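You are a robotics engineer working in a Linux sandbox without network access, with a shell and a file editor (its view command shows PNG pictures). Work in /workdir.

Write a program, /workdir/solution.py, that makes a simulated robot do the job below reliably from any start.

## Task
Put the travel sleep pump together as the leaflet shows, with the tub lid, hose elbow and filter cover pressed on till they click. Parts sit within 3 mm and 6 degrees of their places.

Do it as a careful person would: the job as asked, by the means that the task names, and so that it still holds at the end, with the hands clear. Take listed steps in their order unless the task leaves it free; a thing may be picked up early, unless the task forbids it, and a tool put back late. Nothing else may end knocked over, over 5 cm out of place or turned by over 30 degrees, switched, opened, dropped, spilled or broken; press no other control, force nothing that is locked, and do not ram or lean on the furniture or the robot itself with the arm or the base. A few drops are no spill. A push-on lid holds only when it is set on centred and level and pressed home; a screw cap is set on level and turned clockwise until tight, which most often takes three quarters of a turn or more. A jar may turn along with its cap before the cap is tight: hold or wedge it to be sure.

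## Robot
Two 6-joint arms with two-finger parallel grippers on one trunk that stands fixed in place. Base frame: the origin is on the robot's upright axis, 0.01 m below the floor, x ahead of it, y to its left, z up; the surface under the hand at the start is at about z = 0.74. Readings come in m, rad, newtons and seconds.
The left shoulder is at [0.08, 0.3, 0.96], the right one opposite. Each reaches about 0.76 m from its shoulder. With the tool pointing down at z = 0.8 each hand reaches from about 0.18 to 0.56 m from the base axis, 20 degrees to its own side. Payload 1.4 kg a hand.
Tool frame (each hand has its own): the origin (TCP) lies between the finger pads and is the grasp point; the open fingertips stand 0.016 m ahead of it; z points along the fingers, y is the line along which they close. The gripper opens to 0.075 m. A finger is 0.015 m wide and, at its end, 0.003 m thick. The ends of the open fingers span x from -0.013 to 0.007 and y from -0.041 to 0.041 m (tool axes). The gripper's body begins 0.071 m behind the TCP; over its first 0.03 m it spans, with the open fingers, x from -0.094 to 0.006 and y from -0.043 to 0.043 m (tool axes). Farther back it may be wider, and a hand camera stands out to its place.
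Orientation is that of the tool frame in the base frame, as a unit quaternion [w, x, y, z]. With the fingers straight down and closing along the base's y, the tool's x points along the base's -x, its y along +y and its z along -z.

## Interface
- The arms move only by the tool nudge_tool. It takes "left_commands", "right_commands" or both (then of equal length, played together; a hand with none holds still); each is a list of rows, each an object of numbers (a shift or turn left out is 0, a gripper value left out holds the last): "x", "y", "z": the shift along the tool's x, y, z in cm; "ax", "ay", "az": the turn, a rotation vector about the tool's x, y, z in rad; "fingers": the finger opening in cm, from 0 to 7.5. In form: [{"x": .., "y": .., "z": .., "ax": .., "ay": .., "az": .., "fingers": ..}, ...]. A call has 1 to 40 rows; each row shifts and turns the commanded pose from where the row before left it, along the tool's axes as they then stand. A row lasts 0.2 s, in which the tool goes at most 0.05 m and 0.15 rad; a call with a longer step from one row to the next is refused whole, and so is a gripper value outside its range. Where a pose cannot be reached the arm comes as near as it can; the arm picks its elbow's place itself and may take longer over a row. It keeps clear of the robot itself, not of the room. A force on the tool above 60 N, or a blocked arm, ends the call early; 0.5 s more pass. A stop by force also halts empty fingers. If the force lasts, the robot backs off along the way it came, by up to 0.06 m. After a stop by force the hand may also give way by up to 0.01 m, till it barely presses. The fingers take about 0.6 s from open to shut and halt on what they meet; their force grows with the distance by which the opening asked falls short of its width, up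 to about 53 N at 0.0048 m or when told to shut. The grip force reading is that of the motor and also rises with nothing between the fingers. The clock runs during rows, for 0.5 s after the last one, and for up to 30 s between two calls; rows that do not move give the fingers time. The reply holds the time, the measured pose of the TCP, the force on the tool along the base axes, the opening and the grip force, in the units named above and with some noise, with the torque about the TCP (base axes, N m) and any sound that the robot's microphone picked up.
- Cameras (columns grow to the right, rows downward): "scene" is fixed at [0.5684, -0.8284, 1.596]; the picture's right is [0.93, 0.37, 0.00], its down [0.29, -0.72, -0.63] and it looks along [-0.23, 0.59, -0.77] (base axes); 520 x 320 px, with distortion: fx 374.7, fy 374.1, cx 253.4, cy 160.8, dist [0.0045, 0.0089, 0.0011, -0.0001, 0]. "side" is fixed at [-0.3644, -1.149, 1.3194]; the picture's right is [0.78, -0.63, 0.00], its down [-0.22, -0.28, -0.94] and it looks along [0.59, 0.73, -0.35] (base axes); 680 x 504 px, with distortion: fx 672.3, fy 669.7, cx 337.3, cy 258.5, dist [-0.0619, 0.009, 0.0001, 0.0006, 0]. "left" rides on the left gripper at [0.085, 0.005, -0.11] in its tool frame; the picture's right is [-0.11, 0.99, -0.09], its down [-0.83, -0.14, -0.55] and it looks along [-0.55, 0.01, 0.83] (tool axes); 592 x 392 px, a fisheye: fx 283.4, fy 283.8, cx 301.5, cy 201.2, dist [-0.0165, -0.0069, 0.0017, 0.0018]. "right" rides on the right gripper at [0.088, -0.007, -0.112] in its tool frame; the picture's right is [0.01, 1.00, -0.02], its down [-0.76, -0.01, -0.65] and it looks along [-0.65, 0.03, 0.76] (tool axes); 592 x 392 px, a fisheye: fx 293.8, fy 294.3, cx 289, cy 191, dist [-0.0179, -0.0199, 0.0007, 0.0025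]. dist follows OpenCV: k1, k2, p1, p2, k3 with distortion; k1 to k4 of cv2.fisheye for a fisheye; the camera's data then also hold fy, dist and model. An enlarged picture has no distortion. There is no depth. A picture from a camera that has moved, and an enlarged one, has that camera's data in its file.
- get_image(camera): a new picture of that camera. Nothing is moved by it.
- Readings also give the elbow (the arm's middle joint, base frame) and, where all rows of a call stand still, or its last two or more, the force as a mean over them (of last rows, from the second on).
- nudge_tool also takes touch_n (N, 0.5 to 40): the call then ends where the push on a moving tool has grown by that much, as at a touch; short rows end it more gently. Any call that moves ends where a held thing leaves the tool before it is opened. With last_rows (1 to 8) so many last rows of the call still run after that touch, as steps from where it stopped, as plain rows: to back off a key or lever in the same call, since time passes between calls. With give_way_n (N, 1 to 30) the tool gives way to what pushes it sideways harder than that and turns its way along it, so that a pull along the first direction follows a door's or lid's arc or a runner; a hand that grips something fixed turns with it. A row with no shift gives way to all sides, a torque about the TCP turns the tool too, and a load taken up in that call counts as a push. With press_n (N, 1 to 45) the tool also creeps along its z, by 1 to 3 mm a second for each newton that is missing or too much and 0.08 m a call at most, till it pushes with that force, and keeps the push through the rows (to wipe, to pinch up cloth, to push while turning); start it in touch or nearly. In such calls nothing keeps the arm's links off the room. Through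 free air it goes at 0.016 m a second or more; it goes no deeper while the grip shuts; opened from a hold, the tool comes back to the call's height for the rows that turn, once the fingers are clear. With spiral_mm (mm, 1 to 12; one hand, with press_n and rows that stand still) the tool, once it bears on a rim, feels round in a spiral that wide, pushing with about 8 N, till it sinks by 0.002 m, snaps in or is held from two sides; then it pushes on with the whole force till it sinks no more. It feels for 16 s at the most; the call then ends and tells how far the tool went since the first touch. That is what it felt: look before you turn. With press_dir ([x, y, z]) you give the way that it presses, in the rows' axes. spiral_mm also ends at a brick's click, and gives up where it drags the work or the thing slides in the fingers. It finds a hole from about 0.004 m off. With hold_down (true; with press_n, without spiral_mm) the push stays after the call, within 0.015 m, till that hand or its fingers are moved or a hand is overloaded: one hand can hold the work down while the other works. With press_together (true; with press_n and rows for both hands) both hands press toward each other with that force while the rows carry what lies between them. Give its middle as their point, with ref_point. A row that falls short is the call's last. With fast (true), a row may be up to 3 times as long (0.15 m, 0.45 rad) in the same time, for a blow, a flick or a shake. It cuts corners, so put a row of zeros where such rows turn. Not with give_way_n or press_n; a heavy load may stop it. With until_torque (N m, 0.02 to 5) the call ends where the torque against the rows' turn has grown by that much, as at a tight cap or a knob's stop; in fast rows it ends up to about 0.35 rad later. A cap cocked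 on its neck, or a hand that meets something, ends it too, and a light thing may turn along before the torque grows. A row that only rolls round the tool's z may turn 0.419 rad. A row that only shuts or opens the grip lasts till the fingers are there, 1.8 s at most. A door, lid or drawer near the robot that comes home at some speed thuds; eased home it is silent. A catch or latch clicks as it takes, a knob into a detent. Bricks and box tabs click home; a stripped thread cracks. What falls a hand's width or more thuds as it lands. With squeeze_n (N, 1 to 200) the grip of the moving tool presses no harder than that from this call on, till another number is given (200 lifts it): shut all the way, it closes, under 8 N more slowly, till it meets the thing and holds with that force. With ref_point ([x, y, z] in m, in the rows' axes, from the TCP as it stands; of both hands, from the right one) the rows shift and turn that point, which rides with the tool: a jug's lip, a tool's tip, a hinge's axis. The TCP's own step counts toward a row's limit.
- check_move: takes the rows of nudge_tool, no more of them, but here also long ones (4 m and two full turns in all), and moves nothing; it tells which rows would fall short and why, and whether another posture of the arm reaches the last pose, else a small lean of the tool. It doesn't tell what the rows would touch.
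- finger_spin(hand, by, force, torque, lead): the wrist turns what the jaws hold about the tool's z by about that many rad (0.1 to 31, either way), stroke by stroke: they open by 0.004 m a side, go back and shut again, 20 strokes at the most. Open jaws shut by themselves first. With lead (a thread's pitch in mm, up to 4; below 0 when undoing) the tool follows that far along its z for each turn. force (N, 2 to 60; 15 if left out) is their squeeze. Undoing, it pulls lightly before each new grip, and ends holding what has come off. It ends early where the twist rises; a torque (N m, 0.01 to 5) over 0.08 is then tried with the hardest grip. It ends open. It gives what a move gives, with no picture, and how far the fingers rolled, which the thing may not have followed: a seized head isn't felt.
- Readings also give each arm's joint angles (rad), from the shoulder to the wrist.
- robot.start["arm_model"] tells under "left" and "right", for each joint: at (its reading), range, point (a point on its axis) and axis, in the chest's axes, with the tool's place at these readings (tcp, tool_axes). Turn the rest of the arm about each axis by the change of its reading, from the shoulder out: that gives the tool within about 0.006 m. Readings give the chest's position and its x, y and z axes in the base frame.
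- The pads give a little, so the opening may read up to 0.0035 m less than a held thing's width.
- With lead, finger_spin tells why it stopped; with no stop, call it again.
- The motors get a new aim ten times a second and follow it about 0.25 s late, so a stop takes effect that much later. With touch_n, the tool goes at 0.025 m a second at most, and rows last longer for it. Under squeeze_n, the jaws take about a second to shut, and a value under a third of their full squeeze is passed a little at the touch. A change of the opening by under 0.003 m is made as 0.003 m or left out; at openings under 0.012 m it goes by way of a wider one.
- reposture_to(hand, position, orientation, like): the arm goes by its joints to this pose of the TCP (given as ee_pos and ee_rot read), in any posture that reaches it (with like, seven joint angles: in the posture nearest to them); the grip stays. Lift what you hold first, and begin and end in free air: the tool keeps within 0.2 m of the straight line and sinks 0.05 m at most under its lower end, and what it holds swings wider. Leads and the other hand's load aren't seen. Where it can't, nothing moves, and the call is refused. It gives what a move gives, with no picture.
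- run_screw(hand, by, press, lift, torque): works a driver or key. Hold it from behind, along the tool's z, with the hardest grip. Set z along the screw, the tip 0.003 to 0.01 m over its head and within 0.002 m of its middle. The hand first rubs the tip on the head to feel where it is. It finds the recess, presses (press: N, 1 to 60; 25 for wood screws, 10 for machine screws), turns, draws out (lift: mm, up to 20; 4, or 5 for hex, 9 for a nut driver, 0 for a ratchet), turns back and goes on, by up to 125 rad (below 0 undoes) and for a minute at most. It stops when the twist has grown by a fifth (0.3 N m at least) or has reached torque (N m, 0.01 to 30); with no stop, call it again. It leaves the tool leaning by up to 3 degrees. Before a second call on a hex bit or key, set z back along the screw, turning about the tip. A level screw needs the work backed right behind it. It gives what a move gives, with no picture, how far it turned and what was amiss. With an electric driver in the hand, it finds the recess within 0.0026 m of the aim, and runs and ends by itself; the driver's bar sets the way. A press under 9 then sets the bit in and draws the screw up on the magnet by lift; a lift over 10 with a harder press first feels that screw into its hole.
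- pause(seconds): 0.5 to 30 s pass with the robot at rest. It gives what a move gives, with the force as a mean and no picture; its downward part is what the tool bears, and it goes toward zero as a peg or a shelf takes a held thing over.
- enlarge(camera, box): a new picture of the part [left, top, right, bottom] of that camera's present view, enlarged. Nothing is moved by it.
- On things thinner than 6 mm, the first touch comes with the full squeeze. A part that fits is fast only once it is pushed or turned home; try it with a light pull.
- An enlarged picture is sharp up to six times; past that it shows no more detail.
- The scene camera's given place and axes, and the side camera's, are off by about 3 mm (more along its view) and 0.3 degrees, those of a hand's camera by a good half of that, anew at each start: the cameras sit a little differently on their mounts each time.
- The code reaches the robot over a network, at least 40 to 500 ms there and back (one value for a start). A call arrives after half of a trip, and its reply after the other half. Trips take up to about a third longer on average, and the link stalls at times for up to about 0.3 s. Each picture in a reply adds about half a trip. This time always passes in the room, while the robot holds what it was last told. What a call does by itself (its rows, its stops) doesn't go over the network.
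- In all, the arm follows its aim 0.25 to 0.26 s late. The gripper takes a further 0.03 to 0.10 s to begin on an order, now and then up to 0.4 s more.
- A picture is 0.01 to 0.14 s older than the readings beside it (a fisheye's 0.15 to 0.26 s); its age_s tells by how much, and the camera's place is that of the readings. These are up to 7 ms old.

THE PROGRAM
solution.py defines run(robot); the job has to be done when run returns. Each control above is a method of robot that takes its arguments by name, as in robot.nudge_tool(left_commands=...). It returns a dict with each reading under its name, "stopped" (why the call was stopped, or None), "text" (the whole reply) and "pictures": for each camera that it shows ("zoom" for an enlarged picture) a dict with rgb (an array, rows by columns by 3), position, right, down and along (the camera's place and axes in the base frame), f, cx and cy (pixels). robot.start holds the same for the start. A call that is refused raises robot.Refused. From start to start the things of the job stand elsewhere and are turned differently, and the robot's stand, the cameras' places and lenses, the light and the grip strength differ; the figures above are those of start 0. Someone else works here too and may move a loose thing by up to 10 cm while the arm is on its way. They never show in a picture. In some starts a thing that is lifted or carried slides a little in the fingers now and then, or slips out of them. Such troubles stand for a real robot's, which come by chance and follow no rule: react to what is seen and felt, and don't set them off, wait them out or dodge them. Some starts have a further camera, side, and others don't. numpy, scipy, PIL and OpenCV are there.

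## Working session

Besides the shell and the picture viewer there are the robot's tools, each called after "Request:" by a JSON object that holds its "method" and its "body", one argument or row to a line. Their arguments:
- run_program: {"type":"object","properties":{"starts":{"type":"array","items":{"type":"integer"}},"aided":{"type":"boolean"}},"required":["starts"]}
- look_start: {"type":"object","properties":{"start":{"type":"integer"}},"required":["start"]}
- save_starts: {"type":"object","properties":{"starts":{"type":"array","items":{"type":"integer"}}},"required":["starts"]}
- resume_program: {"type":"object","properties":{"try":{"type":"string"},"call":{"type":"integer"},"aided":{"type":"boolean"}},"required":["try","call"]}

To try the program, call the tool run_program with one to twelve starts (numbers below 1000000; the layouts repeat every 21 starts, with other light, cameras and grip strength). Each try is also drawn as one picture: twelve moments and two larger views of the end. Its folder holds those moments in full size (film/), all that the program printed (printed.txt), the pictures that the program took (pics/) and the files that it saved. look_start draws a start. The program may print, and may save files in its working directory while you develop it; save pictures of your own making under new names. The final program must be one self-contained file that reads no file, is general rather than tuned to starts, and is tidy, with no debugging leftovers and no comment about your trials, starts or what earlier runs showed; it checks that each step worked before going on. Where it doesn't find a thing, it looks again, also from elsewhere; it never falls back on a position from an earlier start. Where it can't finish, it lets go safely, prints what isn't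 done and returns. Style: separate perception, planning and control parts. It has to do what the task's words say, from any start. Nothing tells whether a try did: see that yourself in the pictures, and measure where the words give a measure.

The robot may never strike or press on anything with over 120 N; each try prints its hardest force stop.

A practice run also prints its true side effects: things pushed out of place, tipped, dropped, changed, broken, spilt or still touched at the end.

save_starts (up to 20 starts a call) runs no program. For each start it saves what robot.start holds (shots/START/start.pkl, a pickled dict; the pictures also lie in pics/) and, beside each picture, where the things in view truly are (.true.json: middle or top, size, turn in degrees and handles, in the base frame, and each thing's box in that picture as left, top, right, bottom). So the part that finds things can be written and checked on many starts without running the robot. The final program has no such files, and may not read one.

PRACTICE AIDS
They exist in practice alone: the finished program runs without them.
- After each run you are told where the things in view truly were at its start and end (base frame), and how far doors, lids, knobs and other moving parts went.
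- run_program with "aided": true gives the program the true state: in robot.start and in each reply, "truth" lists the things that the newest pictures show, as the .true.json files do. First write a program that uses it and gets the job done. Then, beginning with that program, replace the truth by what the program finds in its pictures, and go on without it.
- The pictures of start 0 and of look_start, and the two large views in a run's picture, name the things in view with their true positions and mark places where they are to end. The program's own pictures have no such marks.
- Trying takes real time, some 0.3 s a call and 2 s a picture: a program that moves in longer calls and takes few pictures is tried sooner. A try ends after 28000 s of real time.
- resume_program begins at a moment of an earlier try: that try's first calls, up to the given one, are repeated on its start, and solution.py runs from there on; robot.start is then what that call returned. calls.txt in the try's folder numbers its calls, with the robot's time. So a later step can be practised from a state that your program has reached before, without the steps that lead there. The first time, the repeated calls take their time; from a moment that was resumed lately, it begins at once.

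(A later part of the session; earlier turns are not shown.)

View /workdir/view/ends50.png

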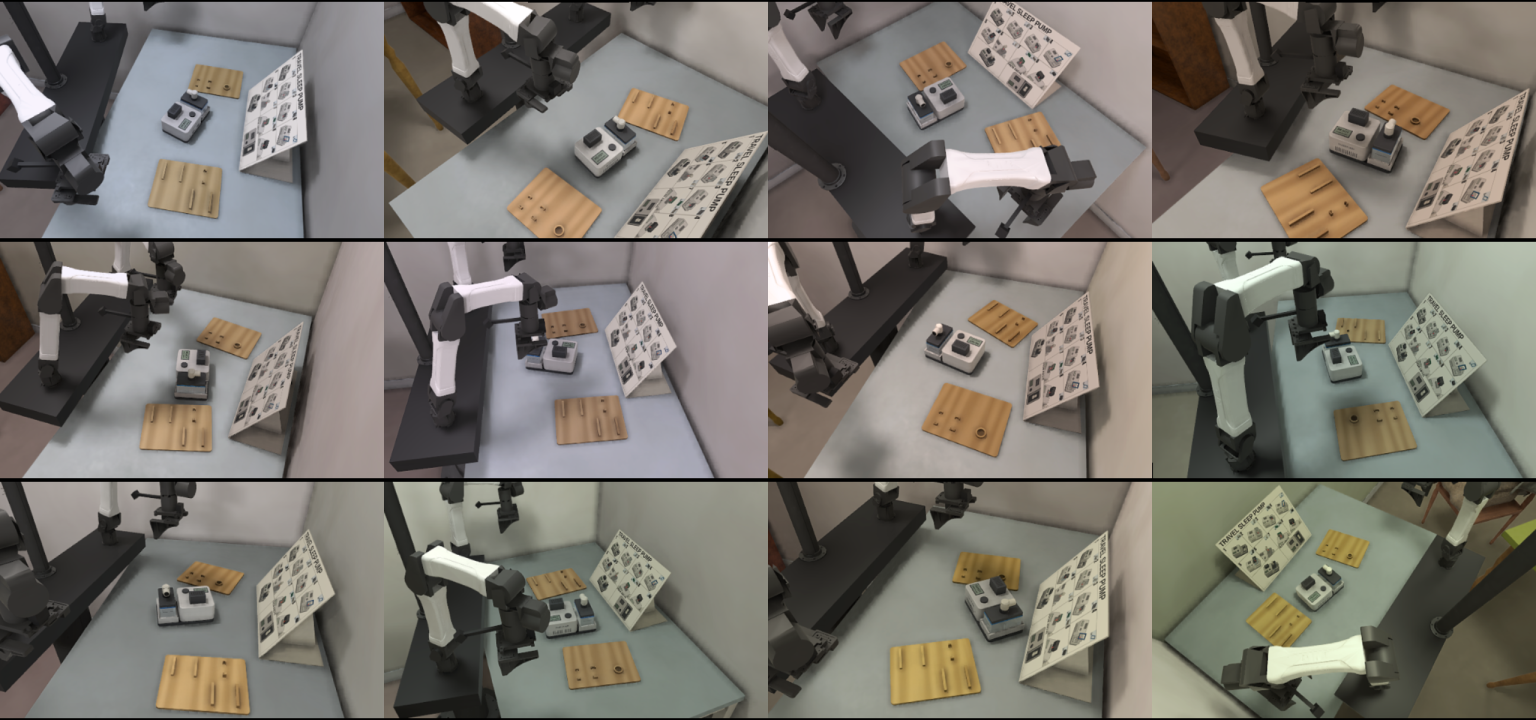

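View /workdir/view/c126.png

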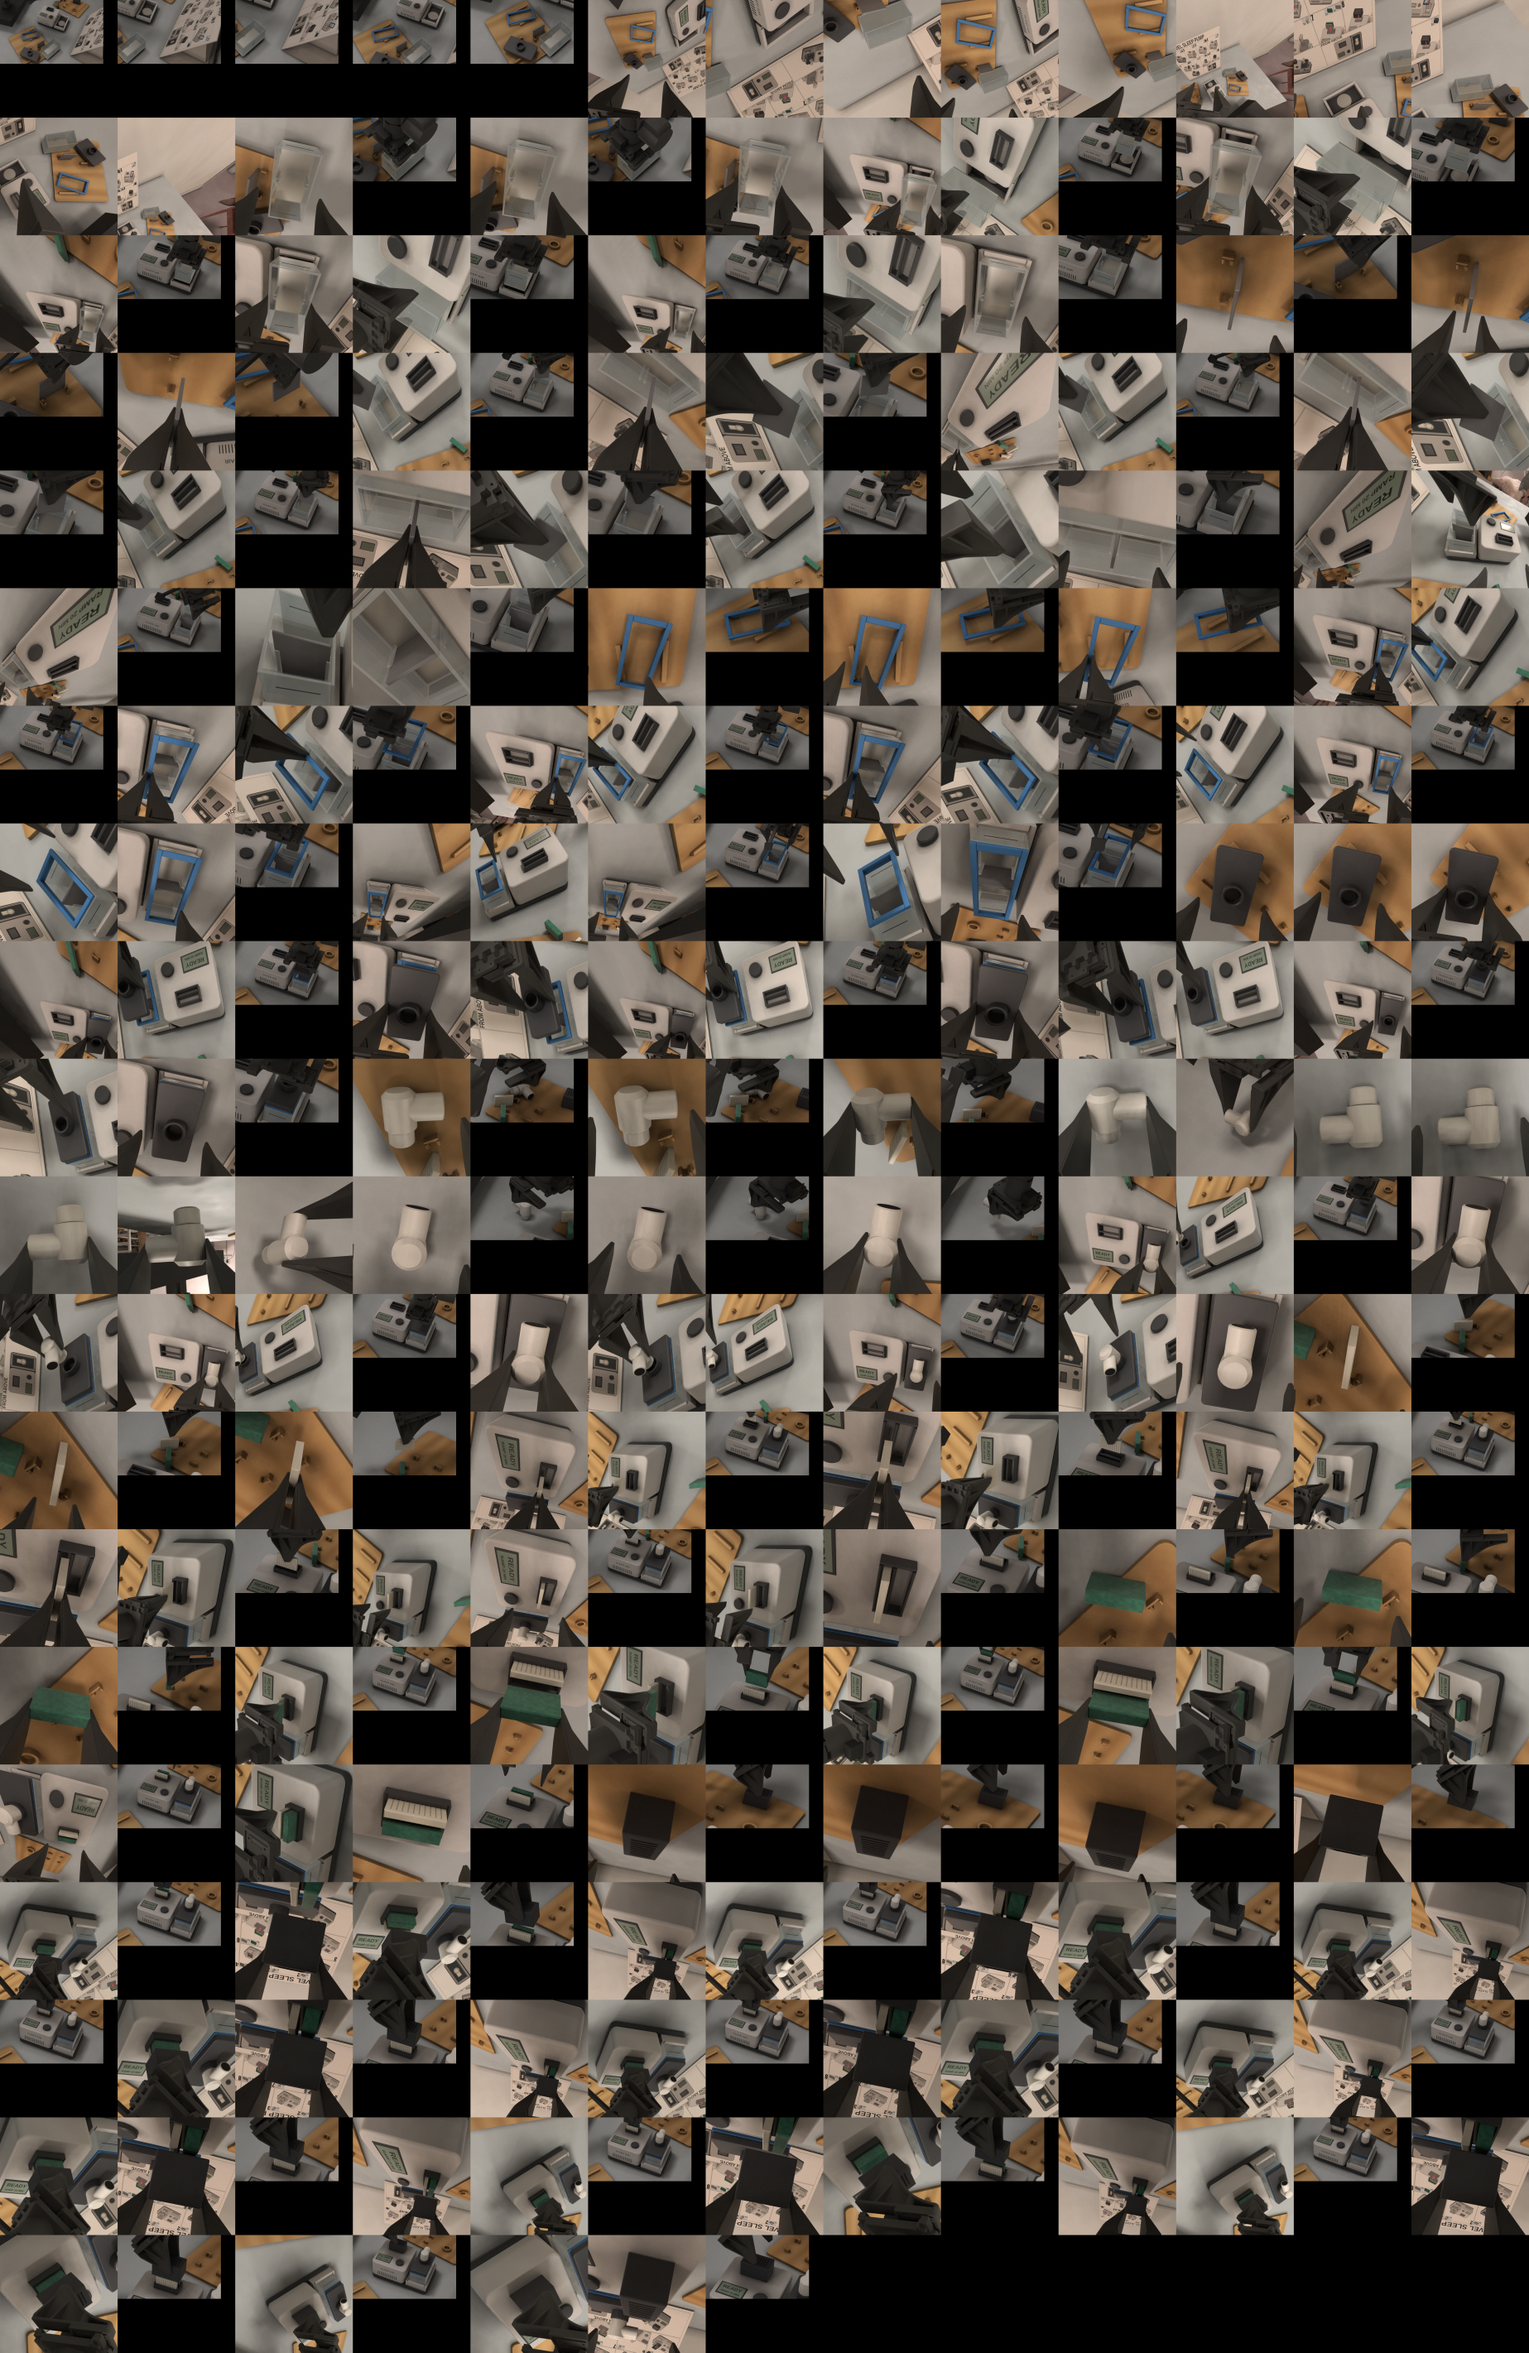

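View /workdir/view/c128.png

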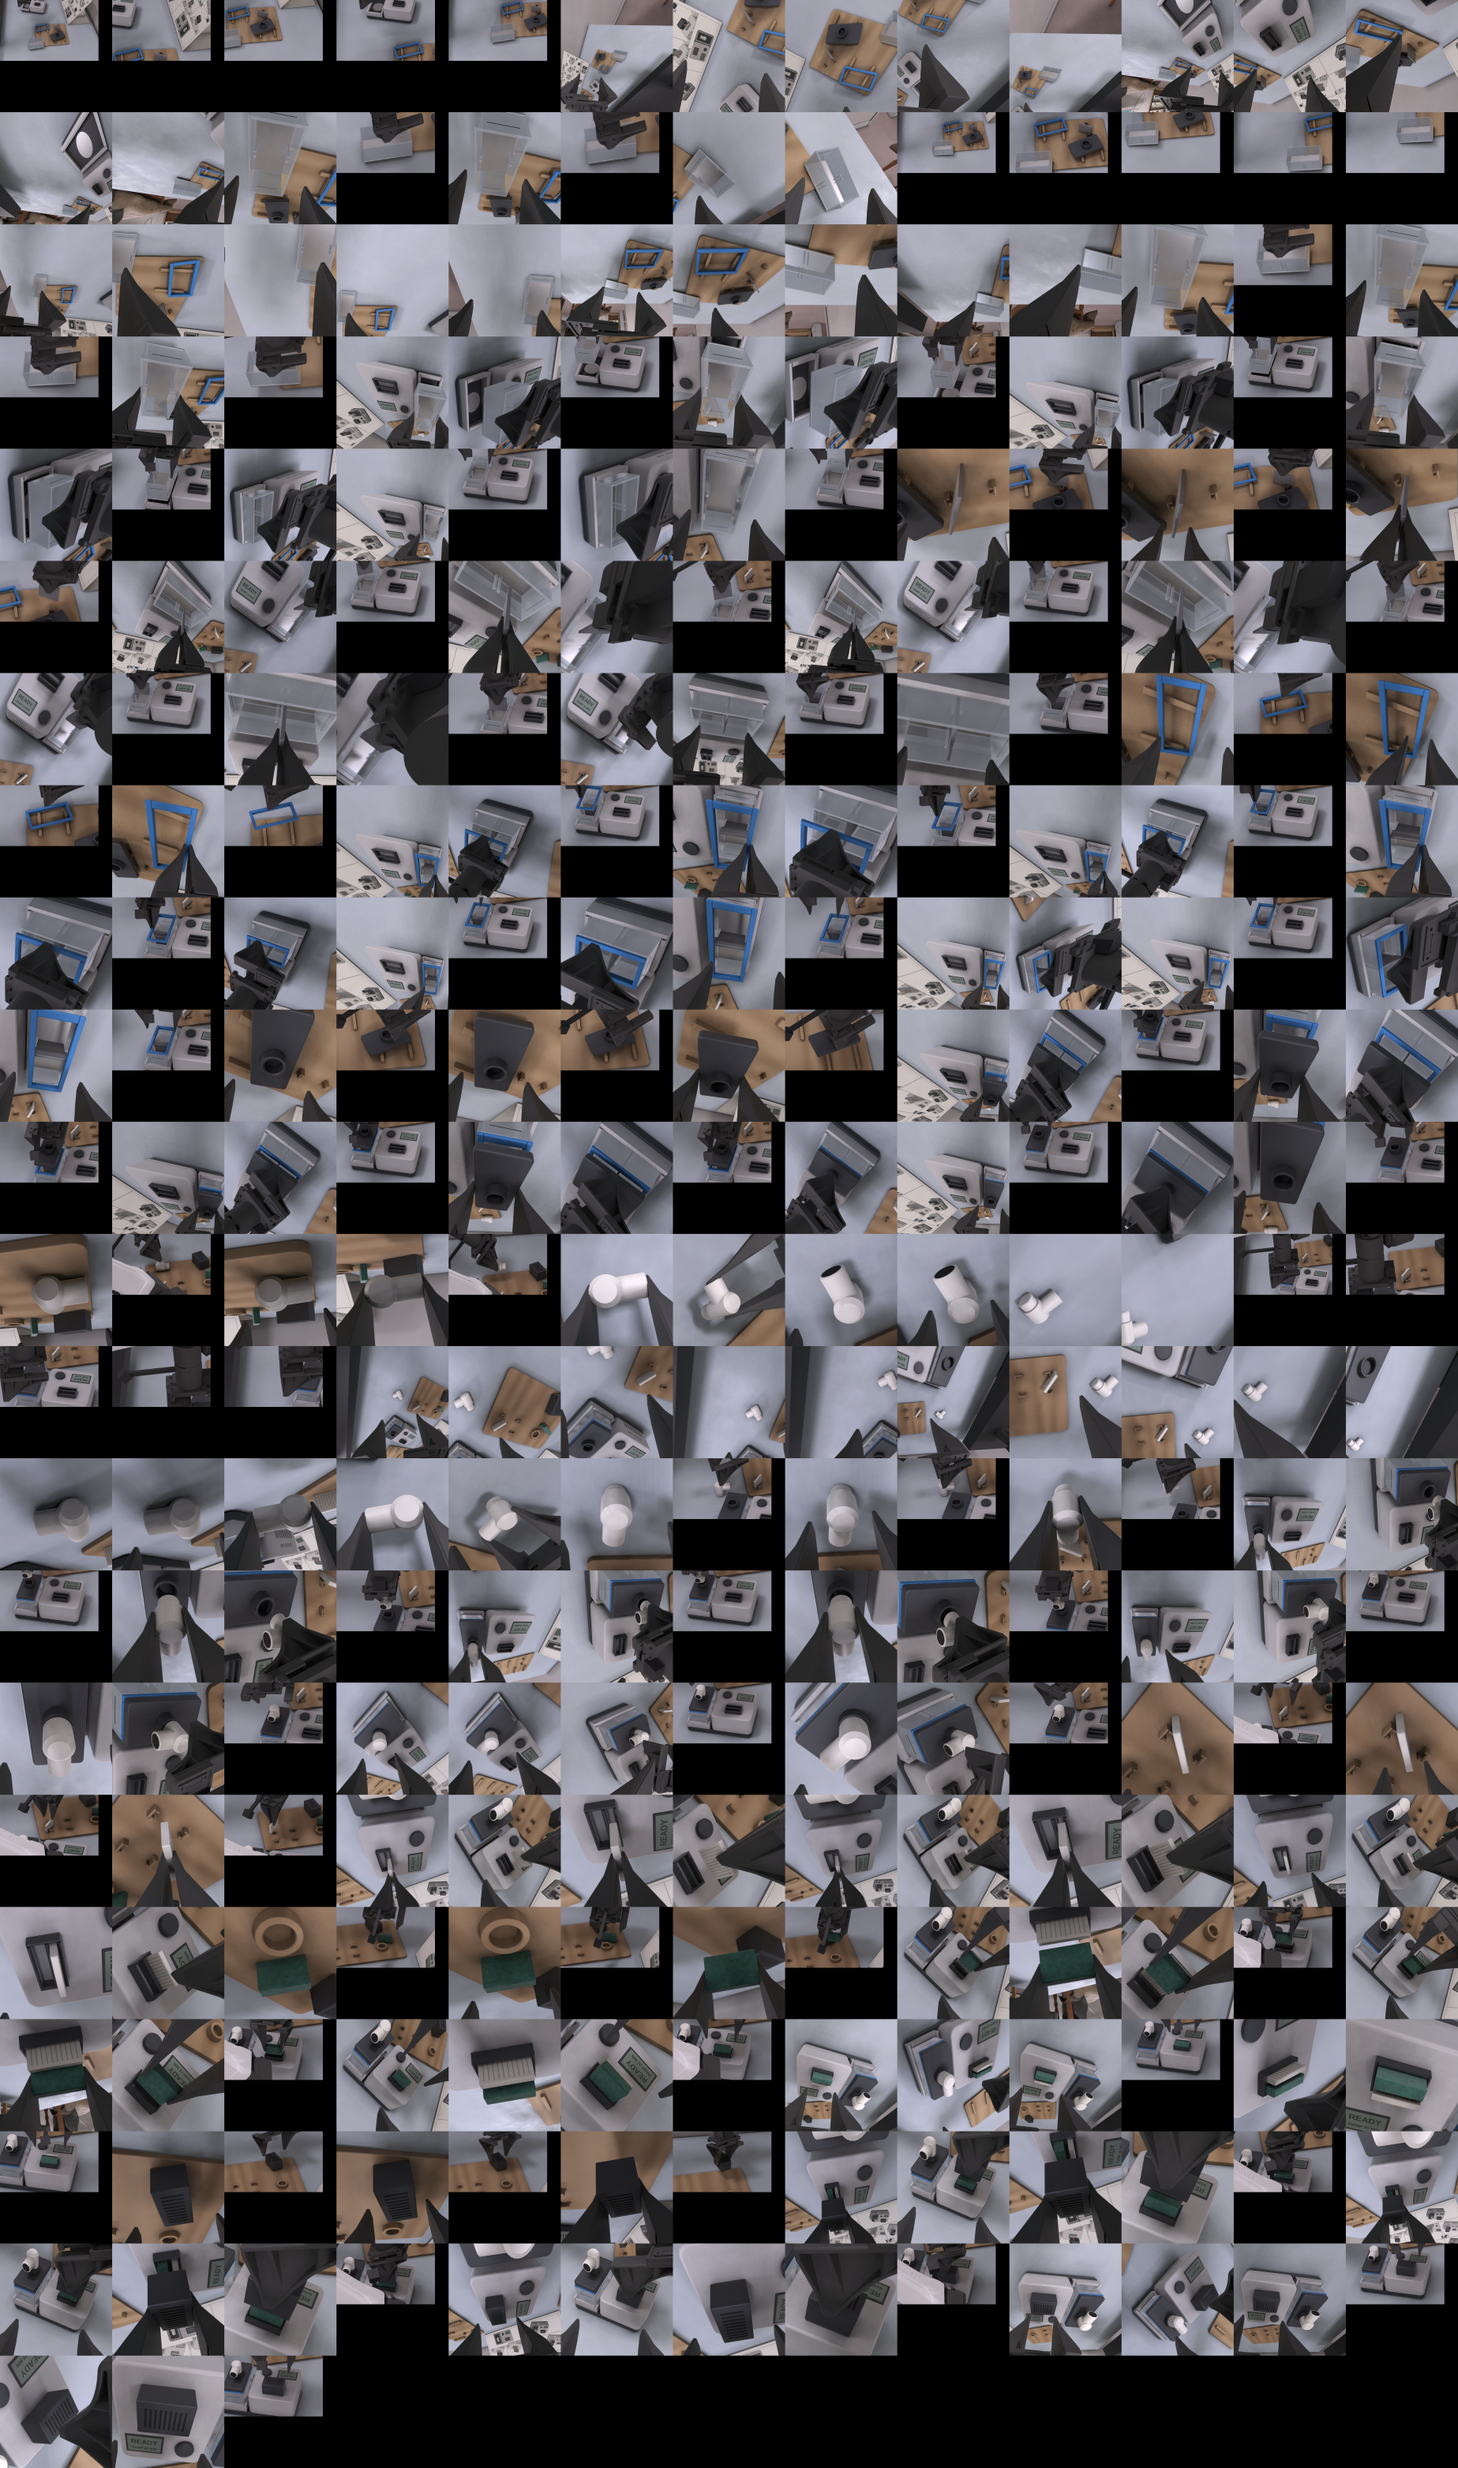

